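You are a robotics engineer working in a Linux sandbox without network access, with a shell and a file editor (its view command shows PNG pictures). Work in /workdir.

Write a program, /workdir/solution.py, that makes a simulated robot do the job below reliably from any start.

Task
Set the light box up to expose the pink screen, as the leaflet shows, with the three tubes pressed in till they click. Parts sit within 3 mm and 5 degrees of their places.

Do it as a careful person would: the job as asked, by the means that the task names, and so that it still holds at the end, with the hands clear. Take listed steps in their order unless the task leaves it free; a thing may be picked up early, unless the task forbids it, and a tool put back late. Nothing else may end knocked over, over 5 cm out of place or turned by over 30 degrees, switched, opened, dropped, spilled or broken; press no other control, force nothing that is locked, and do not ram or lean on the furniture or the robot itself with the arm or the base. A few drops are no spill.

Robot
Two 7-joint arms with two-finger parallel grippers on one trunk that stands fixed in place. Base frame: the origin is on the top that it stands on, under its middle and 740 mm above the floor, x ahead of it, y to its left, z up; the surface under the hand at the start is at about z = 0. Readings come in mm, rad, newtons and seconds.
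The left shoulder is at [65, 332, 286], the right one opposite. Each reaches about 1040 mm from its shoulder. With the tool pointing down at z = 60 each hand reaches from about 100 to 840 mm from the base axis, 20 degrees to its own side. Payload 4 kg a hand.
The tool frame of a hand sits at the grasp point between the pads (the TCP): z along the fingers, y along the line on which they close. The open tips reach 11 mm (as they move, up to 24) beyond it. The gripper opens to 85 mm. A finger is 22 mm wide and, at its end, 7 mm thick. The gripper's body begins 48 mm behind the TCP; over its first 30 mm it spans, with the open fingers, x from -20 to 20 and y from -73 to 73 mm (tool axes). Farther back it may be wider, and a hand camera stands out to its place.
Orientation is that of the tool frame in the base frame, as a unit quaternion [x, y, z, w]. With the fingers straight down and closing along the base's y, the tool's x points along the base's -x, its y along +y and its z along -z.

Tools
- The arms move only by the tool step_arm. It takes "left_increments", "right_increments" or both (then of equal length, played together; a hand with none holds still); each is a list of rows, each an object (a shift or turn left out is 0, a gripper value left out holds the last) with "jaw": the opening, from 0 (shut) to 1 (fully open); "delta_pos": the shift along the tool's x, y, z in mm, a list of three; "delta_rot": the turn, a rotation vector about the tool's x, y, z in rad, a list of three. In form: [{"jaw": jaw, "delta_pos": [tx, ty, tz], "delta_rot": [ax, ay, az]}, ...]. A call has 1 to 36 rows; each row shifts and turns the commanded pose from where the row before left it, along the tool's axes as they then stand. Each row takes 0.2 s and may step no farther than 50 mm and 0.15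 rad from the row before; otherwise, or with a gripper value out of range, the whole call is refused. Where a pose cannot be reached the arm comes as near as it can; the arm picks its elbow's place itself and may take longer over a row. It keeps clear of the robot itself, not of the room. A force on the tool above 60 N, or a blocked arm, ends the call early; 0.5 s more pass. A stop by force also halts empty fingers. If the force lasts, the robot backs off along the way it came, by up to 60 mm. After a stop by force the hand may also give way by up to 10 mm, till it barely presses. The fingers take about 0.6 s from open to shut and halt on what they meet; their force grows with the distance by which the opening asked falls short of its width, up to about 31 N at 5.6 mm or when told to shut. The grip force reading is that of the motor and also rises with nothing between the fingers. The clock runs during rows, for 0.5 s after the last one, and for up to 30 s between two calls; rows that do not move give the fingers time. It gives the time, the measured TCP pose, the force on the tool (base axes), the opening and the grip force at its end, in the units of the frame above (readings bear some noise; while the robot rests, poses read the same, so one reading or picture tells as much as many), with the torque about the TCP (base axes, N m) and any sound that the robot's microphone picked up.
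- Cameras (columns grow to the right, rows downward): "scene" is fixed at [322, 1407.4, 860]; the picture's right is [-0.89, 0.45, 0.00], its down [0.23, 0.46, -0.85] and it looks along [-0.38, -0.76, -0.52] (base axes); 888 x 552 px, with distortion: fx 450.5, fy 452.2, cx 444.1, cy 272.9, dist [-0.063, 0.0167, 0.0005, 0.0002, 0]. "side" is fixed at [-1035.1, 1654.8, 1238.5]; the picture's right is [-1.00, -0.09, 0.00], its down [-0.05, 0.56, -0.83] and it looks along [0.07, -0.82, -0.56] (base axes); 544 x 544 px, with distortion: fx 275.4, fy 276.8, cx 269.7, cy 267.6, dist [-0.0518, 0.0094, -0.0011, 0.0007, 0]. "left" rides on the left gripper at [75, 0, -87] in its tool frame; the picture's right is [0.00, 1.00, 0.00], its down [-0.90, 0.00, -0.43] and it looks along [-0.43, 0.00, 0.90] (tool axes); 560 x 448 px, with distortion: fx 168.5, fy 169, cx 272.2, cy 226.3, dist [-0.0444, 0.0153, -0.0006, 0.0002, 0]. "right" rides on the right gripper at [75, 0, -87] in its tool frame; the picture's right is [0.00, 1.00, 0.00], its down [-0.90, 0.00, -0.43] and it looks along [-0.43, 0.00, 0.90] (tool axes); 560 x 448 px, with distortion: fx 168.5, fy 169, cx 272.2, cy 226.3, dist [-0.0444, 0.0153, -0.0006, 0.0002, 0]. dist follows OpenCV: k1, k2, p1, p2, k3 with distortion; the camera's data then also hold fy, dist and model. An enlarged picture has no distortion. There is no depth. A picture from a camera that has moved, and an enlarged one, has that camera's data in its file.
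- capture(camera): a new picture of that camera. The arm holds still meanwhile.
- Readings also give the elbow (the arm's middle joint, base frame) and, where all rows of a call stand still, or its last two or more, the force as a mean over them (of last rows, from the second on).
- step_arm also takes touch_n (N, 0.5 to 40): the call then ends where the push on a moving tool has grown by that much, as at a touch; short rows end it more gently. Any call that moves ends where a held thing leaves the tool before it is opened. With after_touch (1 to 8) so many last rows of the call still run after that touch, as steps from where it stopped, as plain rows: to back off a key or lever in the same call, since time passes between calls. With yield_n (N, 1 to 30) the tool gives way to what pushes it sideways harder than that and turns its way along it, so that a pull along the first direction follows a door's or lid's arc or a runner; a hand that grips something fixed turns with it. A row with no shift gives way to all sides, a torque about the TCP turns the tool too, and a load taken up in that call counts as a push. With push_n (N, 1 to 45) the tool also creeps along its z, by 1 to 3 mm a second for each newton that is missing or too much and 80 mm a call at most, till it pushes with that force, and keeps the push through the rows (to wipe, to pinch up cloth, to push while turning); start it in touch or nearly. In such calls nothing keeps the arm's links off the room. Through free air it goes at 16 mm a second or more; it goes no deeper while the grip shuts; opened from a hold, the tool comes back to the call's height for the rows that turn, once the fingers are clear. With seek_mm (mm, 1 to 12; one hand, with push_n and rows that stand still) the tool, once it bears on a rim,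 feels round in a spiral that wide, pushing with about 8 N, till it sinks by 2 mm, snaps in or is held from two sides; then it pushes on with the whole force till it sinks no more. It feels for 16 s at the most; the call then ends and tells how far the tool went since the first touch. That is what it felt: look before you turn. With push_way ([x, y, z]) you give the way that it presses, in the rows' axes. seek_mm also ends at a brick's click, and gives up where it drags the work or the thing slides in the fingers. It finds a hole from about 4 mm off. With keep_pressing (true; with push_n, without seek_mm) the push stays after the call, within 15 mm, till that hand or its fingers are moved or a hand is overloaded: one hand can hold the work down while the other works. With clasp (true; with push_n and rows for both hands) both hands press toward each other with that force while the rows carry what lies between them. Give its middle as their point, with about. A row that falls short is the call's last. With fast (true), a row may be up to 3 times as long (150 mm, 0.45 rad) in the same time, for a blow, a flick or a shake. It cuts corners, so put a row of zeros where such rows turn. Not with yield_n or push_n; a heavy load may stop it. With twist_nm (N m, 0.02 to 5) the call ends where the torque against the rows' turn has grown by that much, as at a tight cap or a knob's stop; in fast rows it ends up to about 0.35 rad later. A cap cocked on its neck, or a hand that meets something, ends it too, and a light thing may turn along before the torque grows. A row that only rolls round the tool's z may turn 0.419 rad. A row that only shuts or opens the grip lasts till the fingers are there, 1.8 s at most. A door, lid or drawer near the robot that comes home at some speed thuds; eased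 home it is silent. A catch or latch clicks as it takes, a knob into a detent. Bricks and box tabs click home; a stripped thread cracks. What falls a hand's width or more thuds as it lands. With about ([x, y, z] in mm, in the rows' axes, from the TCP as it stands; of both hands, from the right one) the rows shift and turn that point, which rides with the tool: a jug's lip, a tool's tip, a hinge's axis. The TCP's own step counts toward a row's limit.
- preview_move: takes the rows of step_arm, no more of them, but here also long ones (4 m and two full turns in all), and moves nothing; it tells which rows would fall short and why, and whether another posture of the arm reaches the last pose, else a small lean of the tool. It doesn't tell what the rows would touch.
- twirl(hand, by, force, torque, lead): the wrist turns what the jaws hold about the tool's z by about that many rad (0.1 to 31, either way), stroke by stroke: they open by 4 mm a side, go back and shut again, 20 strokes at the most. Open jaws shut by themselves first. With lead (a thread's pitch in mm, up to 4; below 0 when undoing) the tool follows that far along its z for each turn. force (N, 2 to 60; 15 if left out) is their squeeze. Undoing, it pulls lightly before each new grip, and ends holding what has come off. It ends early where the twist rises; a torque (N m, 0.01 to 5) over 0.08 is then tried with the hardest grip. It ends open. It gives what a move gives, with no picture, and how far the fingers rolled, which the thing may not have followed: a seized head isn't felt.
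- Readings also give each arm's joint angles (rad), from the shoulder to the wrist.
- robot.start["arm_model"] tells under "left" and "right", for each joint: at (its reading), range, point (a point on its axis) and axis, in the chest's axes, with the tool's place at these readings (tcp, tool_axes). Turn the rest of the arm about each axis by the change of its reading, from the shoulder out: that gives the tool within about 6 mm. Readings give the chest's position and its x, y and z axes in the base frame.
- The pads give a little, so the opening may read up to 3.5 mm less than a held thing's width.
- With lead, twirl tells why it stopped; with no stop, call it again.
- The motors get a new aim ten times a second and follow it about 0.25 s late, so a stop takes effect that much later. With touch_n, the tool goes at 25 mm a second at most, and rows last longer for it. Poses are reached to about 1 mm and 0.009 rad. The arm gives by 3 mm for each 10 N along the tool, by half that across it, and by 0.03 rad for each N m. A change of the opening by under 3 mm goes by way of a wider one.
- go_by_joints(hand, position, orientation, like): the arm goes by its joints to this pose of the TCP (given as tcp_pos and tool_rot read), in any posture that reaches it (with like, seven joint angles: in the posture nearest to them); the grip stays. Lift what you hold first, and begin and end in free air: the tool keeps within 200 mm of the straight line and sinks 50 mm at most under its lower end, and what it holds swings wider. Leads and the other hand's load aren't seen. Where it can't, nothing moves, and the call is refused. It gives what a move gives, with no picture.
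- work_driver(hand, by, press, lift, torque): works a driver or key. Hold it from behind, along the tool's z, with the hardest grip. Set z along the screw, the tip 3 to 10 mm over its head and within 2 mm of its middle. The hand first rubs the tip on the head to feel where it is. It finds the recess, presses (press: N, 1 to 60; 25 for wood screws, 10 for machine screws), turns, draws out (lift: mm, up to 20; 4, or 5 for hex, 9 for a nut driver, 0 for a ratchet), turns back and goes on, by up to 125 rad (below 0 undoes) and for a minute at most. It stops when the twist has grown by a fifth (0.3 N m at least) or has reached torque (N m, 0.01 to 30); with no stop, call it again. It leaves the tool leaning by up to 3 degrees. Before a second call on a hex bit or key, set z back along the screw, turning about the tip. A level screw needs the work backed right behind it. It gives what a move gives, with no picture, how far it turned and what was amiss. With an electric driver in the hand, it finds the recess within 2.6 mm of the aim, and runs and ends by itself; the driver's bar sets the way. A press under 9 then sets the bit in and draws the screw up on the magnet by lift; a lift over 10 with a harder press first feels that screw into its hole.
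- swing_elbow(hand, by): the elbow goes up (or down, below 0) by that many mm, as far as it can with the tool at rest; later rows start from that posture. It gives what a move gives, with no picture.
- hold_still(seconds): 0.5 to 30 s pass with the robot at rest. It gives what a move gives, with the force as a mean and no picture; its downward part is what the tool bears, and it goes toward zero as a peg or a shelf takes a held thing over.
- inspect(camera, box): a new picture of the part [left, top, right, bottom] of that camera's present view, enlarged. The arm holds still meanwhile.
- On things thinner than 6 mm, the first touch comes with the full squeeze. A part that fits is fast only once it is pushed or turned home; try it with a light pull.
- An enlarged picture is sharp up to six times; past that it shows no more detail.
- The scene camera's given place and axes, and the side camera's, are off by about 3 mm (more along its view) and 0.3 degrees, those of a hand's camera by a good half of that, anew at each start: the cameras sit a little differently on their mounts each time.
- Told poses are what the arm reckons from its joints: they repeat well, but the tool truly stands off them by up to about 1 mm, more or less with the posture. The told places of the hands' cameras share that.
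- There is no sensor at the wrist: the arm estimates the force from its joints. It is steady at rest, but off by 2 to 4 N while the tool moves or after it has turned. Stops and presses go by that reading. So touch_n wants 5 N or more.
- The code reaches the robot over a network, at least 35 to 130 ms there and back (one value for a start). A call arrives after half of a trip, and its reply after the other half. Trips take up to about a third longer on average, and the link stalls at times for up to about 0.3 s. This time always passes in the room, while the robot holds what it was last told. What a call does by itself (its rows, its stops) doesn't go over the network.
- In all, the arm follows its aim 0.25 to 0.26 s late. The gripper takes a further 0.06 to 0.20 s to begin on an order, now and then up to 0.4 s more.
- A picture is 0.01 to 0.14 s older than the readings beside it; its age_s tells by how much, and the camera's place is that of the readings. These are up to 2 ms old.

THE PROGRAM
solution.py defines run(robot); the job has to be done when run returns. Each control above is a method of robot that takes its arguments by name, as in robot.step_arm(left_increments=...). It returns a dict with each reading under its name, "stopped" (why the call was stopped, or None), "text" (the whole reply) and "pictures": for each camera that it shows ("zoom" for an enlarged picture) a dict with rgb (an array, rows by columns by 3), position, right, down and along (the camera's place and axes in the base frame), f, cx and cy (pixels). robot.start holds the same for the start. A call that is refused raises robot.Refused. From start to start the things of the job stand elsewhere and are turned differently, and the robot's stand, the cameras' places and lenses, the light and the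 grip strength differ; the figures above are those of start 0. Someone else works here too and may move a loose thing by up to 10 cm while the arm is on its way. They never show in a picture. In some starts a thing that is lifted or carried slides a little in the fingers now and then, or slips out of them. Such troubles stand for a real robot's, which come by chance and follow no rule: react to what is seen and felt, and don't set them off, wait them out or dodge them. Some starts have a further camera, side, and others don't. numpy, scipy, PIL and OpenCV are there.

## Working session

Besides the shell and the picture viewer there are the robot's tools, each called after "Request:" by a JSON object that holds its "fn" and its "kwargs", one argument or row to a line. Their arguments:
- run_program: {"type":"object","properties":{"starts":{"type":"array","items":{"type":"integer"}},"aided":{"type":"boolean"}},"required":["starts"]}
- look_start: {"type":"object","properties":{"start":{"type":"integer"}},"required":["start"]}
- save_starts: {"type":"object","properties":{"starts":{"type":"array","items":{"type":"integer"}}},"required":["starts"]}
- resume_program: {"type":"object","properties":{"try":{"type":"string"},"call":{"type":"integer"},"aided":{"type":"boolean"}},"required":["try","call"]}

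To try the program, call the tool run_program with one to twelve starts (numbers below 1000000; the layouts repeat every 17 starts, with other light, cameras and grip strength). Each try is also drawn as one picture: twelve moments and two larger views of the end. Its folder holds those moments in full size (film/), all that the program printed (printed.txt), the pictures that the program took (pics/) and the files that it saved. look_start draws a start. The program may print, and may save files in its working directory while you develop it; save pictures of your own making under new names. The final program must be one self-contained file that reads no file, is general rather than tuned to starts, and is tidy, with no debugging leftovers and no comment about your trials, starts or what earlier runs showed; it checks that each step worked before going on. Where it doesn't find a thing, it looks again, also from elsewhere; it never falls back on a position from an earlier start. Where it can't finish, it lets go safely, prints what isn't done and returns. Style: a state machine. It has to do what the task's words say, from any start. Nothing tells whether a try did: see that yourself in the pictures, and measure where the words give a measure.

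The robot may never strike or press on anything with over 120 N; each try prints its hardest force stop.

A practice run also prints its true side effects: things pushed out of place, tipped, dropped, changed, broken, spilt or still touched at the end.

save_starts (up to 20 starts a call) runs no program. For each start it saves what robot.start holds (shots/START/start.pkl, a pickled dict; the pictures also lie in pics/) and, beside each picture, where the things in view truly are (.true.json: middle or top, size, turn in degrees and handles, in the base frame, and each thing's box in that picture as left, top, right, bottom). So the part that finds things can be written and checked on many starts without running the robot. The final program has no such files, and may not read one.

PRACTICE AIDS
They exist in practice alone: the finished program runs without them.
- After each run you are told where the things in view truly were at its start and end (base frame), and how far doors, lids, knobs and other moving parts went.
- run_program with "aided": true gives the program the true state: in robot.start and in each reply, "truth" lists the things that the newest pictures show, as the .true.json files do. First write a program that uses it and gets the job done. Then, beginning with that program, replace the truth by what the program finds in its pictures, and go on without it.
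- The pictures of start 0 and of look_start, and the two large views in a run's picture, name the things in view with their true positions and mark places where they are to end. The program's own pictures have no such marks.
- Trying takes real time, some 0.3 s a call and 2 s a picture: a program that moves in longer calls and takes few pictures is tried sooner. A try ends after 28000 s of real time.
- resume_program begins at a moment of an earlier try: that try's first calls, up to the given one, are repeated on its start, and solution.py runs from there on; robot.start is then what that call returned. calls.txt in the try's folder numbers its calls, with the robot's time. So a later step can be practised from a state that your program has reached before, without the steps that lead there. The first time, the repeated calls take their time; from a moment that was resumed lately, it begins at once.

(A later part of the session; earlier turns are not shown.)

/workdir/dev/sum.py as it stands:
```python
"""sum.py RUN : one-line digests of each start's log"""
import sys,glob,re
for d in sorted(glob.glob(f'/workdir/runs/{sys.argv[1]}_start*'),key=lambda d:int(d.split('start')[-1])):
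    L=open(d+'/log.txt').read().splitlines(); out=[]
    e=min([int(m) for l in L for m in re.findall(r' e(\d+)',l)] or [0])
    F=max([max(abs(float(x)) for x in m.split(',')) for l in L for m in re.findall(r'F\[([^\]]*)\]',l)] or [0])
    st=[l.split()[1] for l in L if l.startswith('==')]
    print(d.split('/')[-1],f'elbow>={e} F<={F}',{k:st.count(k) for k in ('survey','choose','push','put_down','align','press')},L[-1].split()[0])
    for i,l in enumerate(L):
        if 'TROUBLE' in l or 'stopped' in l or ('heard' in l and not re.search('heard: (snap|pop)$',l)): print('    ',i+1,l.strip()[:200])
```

```bash
cd /workdir; cp -r src /tmp/src_025; python dev/sum.py 025; grep -n -B26 -A22 "cannot be made out" runs/025_start18/log.txt | cut -c1-180
```

```text
025_start17 elbow>=419 F<=12.5 {'survey': 1, 'choose': 9, 'push': 0, 'put_down': 0, 'align': 8, 'press': 3} 548.8
025_start18 elbow>=495 F<=11.5 {'survey': 2, 'choose': 10, 'push': 0, 'put_down': 0, 'align': 9, 'press': 2} 713.2
     146 !! TROUBLE the tube cannot be made out in the fingers
025_start20 elbow>=475 F<=15.7 {'survey': 3, 'choose': 11, 'push': 0, 'put_down': 0, 'align': 10, 'press': 2} 774.8
     137 !! TROUBLE the tube has left the fingers
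     139 228.0 l step 4 [142.2, 404.4, 59.8] F[-1.0, 0.5, 0.7] w0.0 G29 q3=-0.0 q7=-0.0 e617 stopped in row 1 (left hand): the held thing left the tool; the commanded pose is now the measured one
     140 !! TROUBLE stopped in row 1 (left hand): the held thing left the tool; the commanded pose is now the measured one
     324 508.6 r step 35 [314.7, 39.5, 127.0] F[-0.1, -0.6, -0.3] w0.0 G29 q3=-0.7 q7=-0.1 e618 stopped in row 34 (right hand): the held thing left the tool; the commanded pose is now the measured one
     325 !! TROUBLE stopped in row 34 (right hand): the held thing left the tool; the commanded pose is now the measured one
025_start21 elbow>=487 F<=10.5 {'survey': 1, 'choose': 9, 'push': 0, 'put_down': 0, 'align': 8, 'press': 2} 554.2
025_start22 elbow>=478 F<=12.8 {'survey': 1, 'choose': 10, 'push': 0, 'put_down': 0, 'align': 8, 'press': 3} 564.5
025_start24 elbow>=490 F<=11.5 {'survey': 1, 'choose': 10, 'push': 0, 'put_down': 1, 'align': 8, 'press': 3} 602.3
025_start27 elbow>=462 F<=11.5 {'survey': 2, 'choose': 15, 'push': 2, 'put_down': 0, 'align': 8, 'press': 2} 809.0
     413 581.4 r step 5 [182.6, 72.7, 58.0] F[0.3, 0.4, 0.8] w0.0 G20 q3=-0.0 q7=1.8 e628 stopped in row 5 (right hand): the held thing left the tool; the commanded pose is now the measured one
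     414 !! TROUBLE stopped in row 5 (right hand): the held thing left the tool; the commanded pose is now the measured one
025_start30 elbow>=559 F<=11.4 {'survey': 1, 'choose': 10, 'push': 0, 'put_down': 1, 'align': 8, 'press': 1} 584.2
120-   misfit [0.3 0.1 0.9]
121-== choose tube cpu 27
122-   plan tube [158.1 399.7  13. ] yaw 1.4 tilt 4.5 sc 0.64 left cost 6.0 at [11.7 -0.2 -0.8] lean 27 open 31  [317.3  64.8  29.4]
123-== approach tube cpu 27
124-  201.6 r step 6 [406.9, 78.4, 250.4] F[-1.9, -2.5, -0.3] w85.1 G0 q3=-0.6 q7=0.5 e620 
125-  207.5 r go_b 0 [79.7, -544.5, 339.7] F[0.0, -1.6, 1.3] w85.1 G0 q3=0.1 q7=1.5 e695 
126-  209.2 l step 2J [79.7, 545.3, 339.8] F[2.6, -3.7, -2.6] w31.4 G0 q3=0.1 q7=1.5 e696 
127-  213.0 l go_b 0 [254.2, 399.0, 249.8] F[1.1, -3.5, -2.1] w31.4 G0 q3=-0.0 q7=0.4 e703 
128-  214.7 l step 5 [220.3, 377.0, 156.9] F[2.2, -3.4, -0.5] w31.4 G0 q3=-0.0 q7=0.4 e695 
129-   search#39 tube v28-28:  [156.1 400.1  11.8] yaw 1.3 tilt 3.6 sc 0.72
130-  218.5 l step 6 [191.5, 414.1, 76.9] F[1.8, -6.9, -2.3] w31.4 G0 q3=0.0 q7=0.6 e663 
131-   search#40 tube v29-30:  [154.4 398.8  10.8] yaw 1.0 tilt 2.8 sc 0.75
132-   search#41 tube v28-30:  [157.4 399.8  12.6] yaw 1.4 tilt 4.1 sc 0.71
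133-== grip tube cpu 29
134-  222.4 l step 1 [187.3, 411.0, 64.1] F[2.0, -3.4, -1.5] w31.4 G0 q3=0.0 q7=0.6 e655 
135-  223.3 l step 1 [187.6, 411.1, 64.3] F[-0.1, -2.7, -1.1] w31.4 G0 q3=0.0 q7=0.6 e655 
136-  226.2 l step 11 T6 [176.5, 404.7, 34.3] F[2.0, -1.9, -1.3] w31.4 G0 q3=0.0 q7=0.6 e632 
137-  227.6 l step 2J [176.7, 405.1, 35.5] F[1.4, -1.8, -0.8] w15.2 G35 q3=0.0 q7=0.6 e634 
138-  229.3 l step 5 [176.8, 404.8, 64.5] F[2.2, -1.4, -1.8] w15.2 G35 q3=0.0 q7=0.6 e657 
139-== carry tube cpu 29
140-   fit#42 held v[31] tube [157.2 399.8  41.8] yaw 1.6 tilt 4.5 sc 0.15 d [-0.3  0.3  0.2] [ 0.1 -0.8  0.2]
141-   fit#43 held v[31] tube [160.5 399.4  37.7] yaw -0.3 tilt -4.0 sc 0.19 d [ 2.7 -0.2 -4.1] [-0.7  7.7 -1.7]
142-  237.9 l step 31 [317.0, 43.3, 94.9] F[0.5, 0.3, -0.9] w15.2 G35 q3=-0.3 q7=0.1 e602 
143-== align tube cpu 29
144-   fit#44 held v[32] tube [317.   64.5  73.2] yaw -89.9 tilt 0.9 sc 0.13 d [-0.2 -0.2  0.2] [ 0.  -0.5  0.1]
145-   fit#45 held v[32] tube [317.2  68.   74.7] yaw -89.7 tilt -12.1 sc 0.16 d [-3.6  0.4  1.6] [-1.1 12.2 -2.5]
146:!! TROUBLE the tube cannot be made out in the fingers
147-== recover tube cpu 30
148-  242.0 l step 5 [317.6, 43.6, 119.6] F[1.0, -1.6, -2.8] w15.2 G35 q3=-0.3 q7=0.2 e614 
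149-  245.9 l step 11 [200.0, 43.5, 54.6] F[0.0, -1.3, -1.4] w15.2 G34 q3=-0.4 q7=-0.1 e599 
150-  248.8 l step 14 T6 [200.4, 43.1, 28.8] F[1.2, 0.0, 1.7] w15.2 G35 q3=-0.3 q7=-0.2 e582 TOUCH
151-  249.7 l step 1 [200.4, 43.2, 29.6] F[1.1, 0.6, -1.2] w15.2 G35 q3=-0.3 q7=-0.2 e583 
152-  251.0 l step 2J [200.4, 43.2, 29.5] F[1.7, 0.5, -0.1] w24.1 G0 q3=-0.3 q7=-0.2 e583 
153-  252.4 l step 4 [200.2, 34.0, 51.8] F[-0.4, 1.2, -1.0] w24.1 G0 q3=-0.4 q7=-0.1 e593 
154-  253.5 l step 2 [200.6, 16.1, 94.2] F[0.0, 1.5, 1.8] w24.1 G0 q3=-0.4 q7=-0.1 e610 
155-== survey tube cpu 30
156-  255.7 l step 7 [199.7, -48.9, 250.6] F[0.5, 0.3, 0.0] w24.1 G0 q3=-0.4 q7=-0.0 e635 
157-  257.3 l step 2J [199.5, -49.0, 250.7] F[0.2, 0.3, -2.0] w84.8 G0 q3=-0.4 q7=-0.0 e635 
158-  264.9 l go_b 0 [289.5, 79.7, 289.7] F[-0.3, 0.2, 0.2] w84.8 G0 q3=0.0 q7=-2.4 e704 
159-  268.9 l go_b 0 [289.8, 280.2, 290.5] F[1.3, -1.3, -0.1] w84.8 G0 q3=-0.0 q7=-1.8 e702 
160-  273.2 l go_b 0 [290.0, 480.4, 289.8] F[1.4, -1.1, -0.1] w84.8 G0 q3=0.2 q7=-1.0 e706 
161-  278.3 l go_b 0 [200.1, 190.2, 290.3] F[1.1, -1.5, -1.3] w84.8 G0 q3=-0.0 q7=-0.8 e694 
162-  286.9 l go_b 0 [80.4, 544.8, 339.8] F[2.2, -1.8, 0.3] w84.8 G0 q3=0.1 q7=1.5 e695 
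163-  298.8 r go_b 0 [290.1, -79.8, 290.1] F[1.3, -1.2, 1.5] w85.1 G0 q3=-0.1 q7=-2.4 e704 
164-  302.7 r go_b 0 [290.2, -280.2, 289.7] F[0.8, 1.0, 3.6] w85.1 G0 q3=0.0 q7=-1.8 e702 
165-  307.2 r go_b 0 [289.9, -480.5, 290.0] F[0.0, 1.3, 1.7] w85.1 G0 q3=0.1 q7=-1.0 e706 
166-  312.6 r go_b 0 [199.7, -190.2, 290.0] F[-0.8, -0.8, 0.7] w85.1 G0 q3=-0.0 q7=-0.8 e694 
167-   search#46 light box v33-40:  [361.2  64.9   0.6] yaw -90.2 tilt 0.6 sc 0.64
168-   search#47 leaflet v33-40:  [655.   43.2  -0. ] yaw -89.7 tilt 0.0 sc 0.55 |  [443.  430.9   0. ] yaw -84.1 tilt 0.0 sc 0.25
```

```bash
cd /workdir && awk '/has left the fingers/{f=1} f' runs/025_start20/log.txt | grep -v "go_b\|search#" | head -90 | cut -c1-180
```

```text
!! TROUBLE the tube has left the fingers
== recover tube cpu 27
  228.0 l step 4 [142.2, 404.4, 59.8] F[-1.0, 0.5, 0.7] w0.0 G29 q3=-0.0 q7=-0.0 e617 stopped in row 1 (left hand): the held thing left the tool; the commanded pose is now the meas
!! TROUBLE stopped in row 1 (left hand): the held thing left the tool; the commanded pose is now the measured one
== recover tube cpu 27
  230.3 l step 2J [142.2, 404.4, 59.8] F[-1.0, 0.5, 0.5] w10.1 G0 q3=-0.0 q7=-0.0 e617 
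  231.7 l step 4 [139.6, 418.8, 78.8] F[-2.2, 1.7, 1.3] w10.1 G0 q3=0.0 q7=-0.0 e633 
  232.7 l step 2 [135.0, 447.3, 115.2] F[0.9, 2.3, -0.1] w10.1 G0 q3=0.1 q7=-0.1 e655 
== survey tube cpu 27
  234.8 l step 7 [118.1, 551.8, 250.2] F[-0.9, 1.6, 1.7] w10.1 G0 q3=0.1 q7=-0.1 e677 
  236.4 l step 2J [118.2, 551.7, 249.8] F[-0.6, 1.5, 1.2] w85.1 G0 q3=0.1 q7=-0.1 e676 
   BELIEF [([147.0, 378.0, 7.0], 99, 0, 0.72)]
== choose tube cpu 54
   plan tube [146.8 378.    7.4] yaw 98.7 tilt -0.1 sc 0.72 left cost 11.0 at [15.1 -0.   4. ] lean 38 open 31  [317.3  65.   30.8]
== approach tube cpu 54
  328.3 l step 2J [80.2, 544.6, 339.9] F[-3.1, 0.9, 0.7] w30.8 G0 q3=0.1 q7=1.5 e695 
  336.1 l step 7 [184.7, 488.4, 124.7] F[-2.1, 1.9, 1.7] w30.8 G0 q3=-0.0 q7=-0.2 e647 
  339.8 l step 6 [137.3, 435.3, 65.5] F[-1.7, 1.9, 0.2] w30.8 G0 q3=0.0 q7=-0.0 e621 
== grip tube cpu 57
  343.8 l step 1 [140.3, 428.0, 56.0] F[-0.7, 2.1, 0.8] w30.8 G0 q3=0.0 q7=-0.0 e612 
  346.6 l step 11 T6 [143.2, 409.1, 30.5] F[-1.1, 2.2, -0.6] w30.8 G0 q3=-0.0 q7=-0.0 e588 
  348.4 l step 2J [143.2, 409.1, 30.6] F[0.1, 2.4, -1.7] w15.1 G38 q3=-0.0 q7=-0.0 e589 
  350.0 l step 5 [143.1, 408.6, 60.7] F[-1.4, -0.3, -0.5] w15.1 G38 q3=-0.0 q7=-0.0 e617 
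== carry tube cpu 57
   fit#55 held v[43] tube [147.7 378.2  38.4] yaw 98.3 tilt -0.2 sc 0.61 d [-0.3  0.1 -0. ] [ 0.  -0.4 -0.2]
   fit#56 held v[43] tube [147.8 377.1  38. ] yaw 98.3 tilt -0.3 sc 0.63 d [-1.4  0.1 -0.4] [ 0.  -0.3 -0.2]
  359.7 l step 36 [317.0, 34.5, 94.2] F[-1.7, -0.9, 0.4] w15.1 G38 q3=-0.7 q7=-0.0 e515 
  360.5 l step 1 [317.8, 34.1, 97.3] F[-1.9, -0.3, 0.8] w15.1 G38 q3=-0.7 q7=-0.0 e520 
== align tube cpu 57
   fit#57 held v[44] tube [317.7  65.2  74.8] yaw -90.4 tilt 1.5 sc 0.41 d [-0.4 -0.   0.4] [-0.  -1.1 -0.1]
   fit#58 held v[44] tube [317.7  69.9  78.6] yaw -90.5 tilt -3.5 sc 0.56 d [-5.  -0.   4.3] [-0.   3.8 -0.2]
   fit#59 measure_base v[44] light box [361.3  66.   -0. ] yaw -89.7 tilt 0.6 sc 0.67 d [-1.1  0.3 -0.4] [-0.1  0.2  0.4]
  362.7 l step 1 [318.6, 31.1, 77.5] F[-0.6, -0.3, 1.2] w15.1 G38 q3=-0.7 q7=-0.0 e519 
   fit#60 held v[45, 46] tube [318.   65.9  55.6] yaw -89.9 tilt 1.2 sc 0.48 d [-0.3  0.1 -1.4] [ 0.  -1.  -0.1]
   fit#61 held v[45, 46] tube [317.9  67.   55. ] yaw -89.7 tilt 1.1 sc 0.49 d [-1.4 -0.  -2. ] [ 0. -1.  0.]
   fit#62 measure_base v[45, 46] light box [361.4  65.8  -0.1] yaw -89.7 tilt 0.5 sc 0.59 d [ 0.2  0.1 -0. ] [ 0.1 -0.1 -0. ]
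  365.0 l step 1 [317.8, 30.1, 77.0] F[0.7, 0.2, 1.7] w15.1 G38 q3=-0.7 q7=-0.0 e516 
== seat tube cpu 58
  367.4 l step 11 T14 [317.6, 32.7, 62.7] F[-2.1, 2.0, 0.9] w15.1 G38 q3=-0.7 q7=-0.0 e504 TOUCH
   fit#63 held v[47] tube [317.3  67.3  39.8] yaw -89.9 tilt 1.2 sc 0.45 d [ 0.7 -0.  -1.9] [ 0.  -1.6 -0.1]
   fit#64 held v[47] tube [317.4  65.8  40.1] yaw -89.9 tilt 1.4 sc 0.48 d [ 2.2  0.  -1.5] [ 0.  -1.8 -0.1]
  370.3 l step 5 [317.7, 30.7, 88.5] F[-3.9, 1.2, -2.8] w15.1 G38 q3=-0.7 q7=-0.0 e520 
   misfit [1.8 9.4 1.2]
== align tube cpu 58
   fit#65 held v[48] tube [317.4  65.7  65.3] yaw -90.0 tilt 1.2 sc 0.55 d [-0.4 -0.   0.1] [-0.   0.3 -0. ]
   fit#66 held v[48] tube [317.6  66.7  66.5] yaw -90.1 tilt -0.3 sc 0.54 d [-1.3  0.2  1.3] [-0.   1.7 -0.2]
   fit#67 measure_base v[48] light box [361.7  66.2  -0.1] yaw -89.8 tilt 0.6 sc 0.64 d [-0.3  0.3 -0. ] [-0.   0.1 -0. ]
  372.4 l step 1 [318.6, 28.6, 78.5] F[-1.5, -1.8, -1.4] w15.1 G38 q3=-0.7 q7=-0.0 e511 
  373.2 l step 1 [318.8, 28.7, 78.3] F[-0.5, -1.4, -0.4] w15.1 G37 q3=-0.7 q7=-0.0 e509 
  374.0 l step 1 [318.1, 29.8, 78.2] F[-0.6, -1.8, -1.2] w15.1 G38 q3=-0.7 q7=-0.0 e510 
   fit#68 held v[49, 50] tube [317.8  66.1  56.4] yaw -89.8 tilt -0.6 sc 0.54 d [-0.8  0.   0.4] [0.  0.7 0.1]
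   fit#69 held v[49, 50] tube [317.7  62.7  52. ] yaw -89.6 tilt 5.2 sc 0.57 d [ 2.6 -0.1 -4. ] [ 0.1 -5.2  0.4]
   fit#70 measure_base v[49, 50] light box [360.5  66.5  -0. ] yaw -90.0 tilt 0.4 sc 0.62 d [-0.3 -1.2  0. ] [ 0.8  0.  -0.2]
  376.3 l step 1 [316.7, 29.8, 77.9] F[-1.6, -2.8, -0.8] w15.1 G38 q3=-0.7 q7=-0.0 e514 
== seat tube cpu 58
  378.6 l step 11 T14 [316.6, 32.3, 62.7] F[-1.7, 6.4, 2.3] w15.1 G37 q3=-0.7 q7=-0.1 e505 TOUCH
   fit#71 held v[51] tube [316.4  67.9  41.2] yaw -89.5 tilt -0.1 sc 0.41 d [ 0.1 -0.4 -0.1] [-0.  -0.5  0.3]
   fit#72 held v[51] tube [316.9  66.2  36.9] yaw -90.0 tilt 5.2 sc 0.55 d [ 1.9  0.  -4.4] [ 0.1 -5.8 -0.1]
  381.5 l step 5 [316.3, 29.7, 92.6] F[-0.2, 1.3, -1.9] w15.1 G38 q3=-0.7 q7=-0.0 e522 
   misfit [0.6 7.1 5.4]
== align tube cpu 58
   fit#73 held v[52] tube [316.1  63.6  64.9] yaw -89.9 tilt 6.1 sc 0.58 d [ 0.4 -0.2 -0.7] [-0.  -0.7  0.2]
   fit#74 held v[52] tube [316.1  63.2  65. ] yaw -89.9 tilt 6.2 sc 0.59 d [ 0.8 -0.2 -0.7] [-0.  -0.8  0.2]
   fit#75 measure_base v[52] light box [360.7  66.3  -0.6] yaw -90.1 tilt 0.4 sc 0.66 d [ 0.2  0.1 -0.5] [ 0.1 -0.2 -0.1]
  383.6 l step 1 [316.1, 27.6, 79.4] F[-0.4, 1.8, -0.9] w15.1 G38 q3=-0.6 q7=-0.0 e493 
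  384.4 l step 1 [316.0, 29.4, 78.5] F[0.4, 3.8, 1.0] w15.1 G38 q3=-0.6 q7=-0.0 e493 
   fit#76 held v[53, 54] tube [316.3  65.8  55. ] yaw -90.3 tilt 0.1 sc 0.57 d [ 0.1 -0.2 -0.2] [-0.  -0.1  0.1]
   fit#77 held v[53, 54] tube [316.3  66.   55. ] yaw -90.3 tilt 0.0 sc 0.57 d [-0.1 -0.2 -0.3] [-0.  -0.1  0. ]
   fit#78 measure_base v[53, 54] light box [360.6  65.6  -0.5] yaw -90.2 tilt 0.4 sc 0.67 d [ 0.8 -0.   0.1] [-0.  -0.2 -0.1]
  386.7 l step 1 [316.1, 29.4, 78.5] F[0.3, 3.6, 0.8] w15.1 G38 q3=-0.6 q7=-0.0 e493 
== seat tube cpu 58
  390.1 l step 11 T14 [316.5, 31.7, 52.7] F[-1.4, 1.4, 1.7] w15.1 G38 q3=-0.6 q7=-0.0 e475 TOUCH heard: snap
   fit#79 held v[55] tube [316.5  68.2  28.9] yaw -90.2 tilt 0.7 sc 0.41 d [ 0.2  0.1 -0.6] [ 0.  -1.1 -0.1]
   fit#80 held v[55] tube [316.5  68.2  29.8] yaw -90.2 tilt 1.4 sc 0.55 d [0.2 0.1 0.3] [ 0.  -1.8 -0.1]
   misfit [2.5 0.7 1.3]
== release tube cpu 58
  392.9 l step 2J [316.4, 31.8, 52.7] F[0.1, -1.6, -0.4] w24.1 G0 q3=-0.6 q7=-0.0 e476  heard: pop
== press tube cpu 58
  394.4 l step 2J [316.4, 32.1, 52.9] F[0.0, 0.1, 0.5] w15.1 G38 q3=-0.6 q7=-0.0 e476  heard: snap
  395.8 l step 4 [316.5, 31.9, 52.8] F[-2.5, 5.5, 15.7] w15.1 G38 q3=-0.6 q7=-0.0 e475 
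  396.6 l step 1 [316.5, 32.0, 52.9] F[0.3, 3.2, 0.6] w15.1 G38 q3=-0.6 q7=-0.0 e476 
== release tube cpu 58
  398.4 l step 2J [316.5, 32.1, 52.8] F[-0.2, -1.2, -1.7] w24.1 G0 q3=-0.6 q7=-0.0 e476 
== check tube cpu 58
  399.9 l step 4 [316.2, 13.1, 70.5] F[2.8, -0.9, -4.1] w24.1 G0 q3=-0.6 q7=-0.0 e481 
  400.9 l step 2 [315.9, -17.3, 104.9] F[-0.3, -2.2, -1.5] w24.1 G0 q3=-0.6 q7=0.0 e485 
  402.3 l step 2J [316.1, -17.6, 104.5] F[-0.2, -2.3, -1.6] w85.1 G0 q3=-0.6 q7=0.0 e484 
   fit#81 measure_base v[56, 57] light box [361.1  66.   -0.1] yaw -89.9 tilt 0.0 sc 0.66 d [-0.5  0.5  0.4] [-0.4  0.2  0.3]
   fit#82 check v[56, 57] tube [317.3  67.4  28.8] yaw -90.1 tilt -0.3 sc 0.60 d [ 0.7  0.7 -1.1] [0.  1.6 0.1]
   misfit [1.9 0.3 0.5]
```

```bash
cd /workdir && python dev/show.py 025_18 42 44 v31 v32 && cp /tmp/show.png /tmp/show1.png && python dev/show.py 025_20 57 68:1 71 76:1
```

```text
(1120, 1400, 3)
(1120, 732, 3)
```

View /tmp/show1.png

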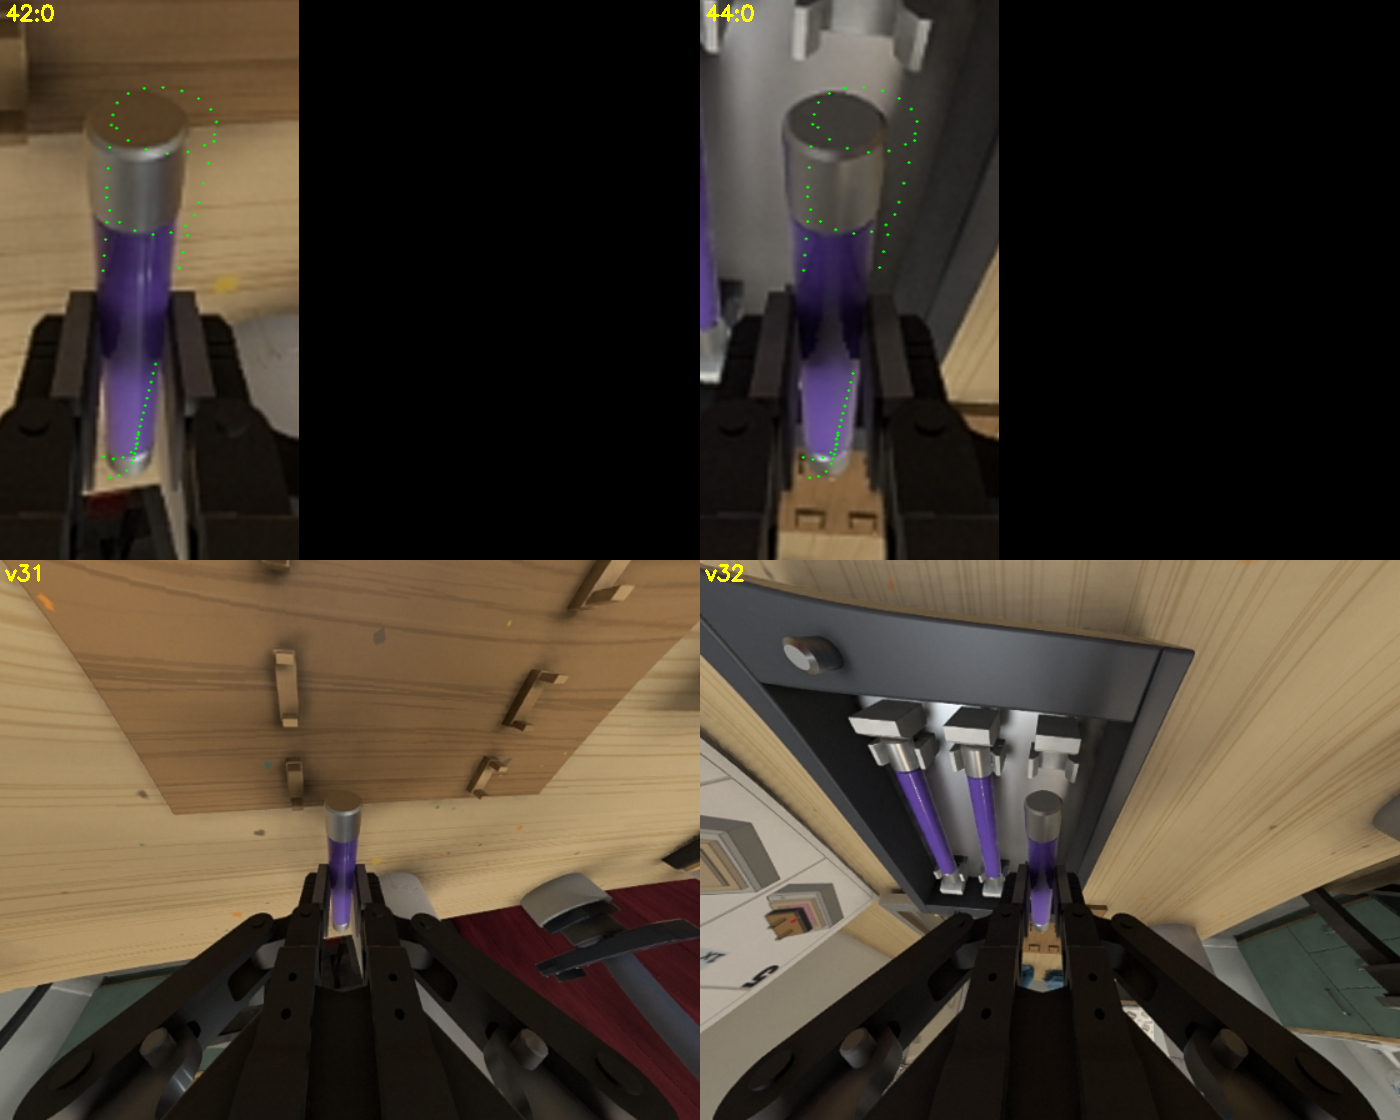

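View /tmp/show.png

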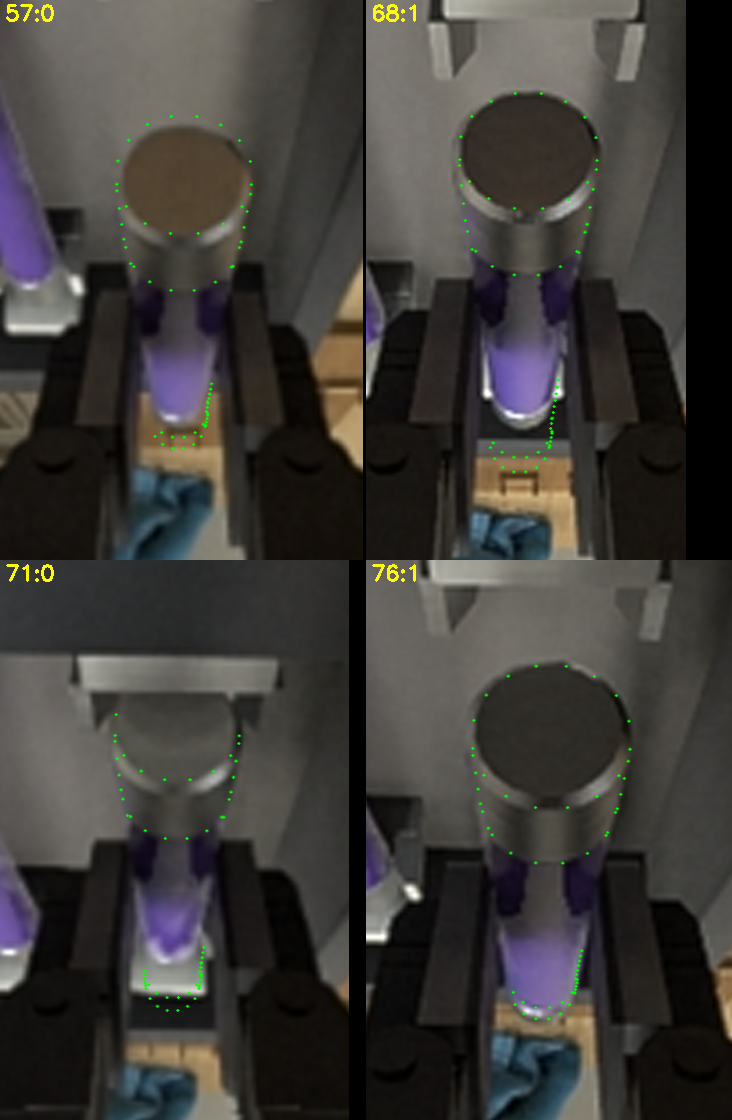

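```bash
cd /workdir; ls; wc -l src/*.py
```

```text
dev
pics
runs
shots
solution.py
src
start0
   81 src/p1_geometry.py
  337 src/p2_shapes.py
  272 src/p3_vision.py
  107 src/p3b_fallen.py
  297 src/p4_planning.py
  150 src/p5_arm.py
  610 src/p6_job.py
 1854 total
```

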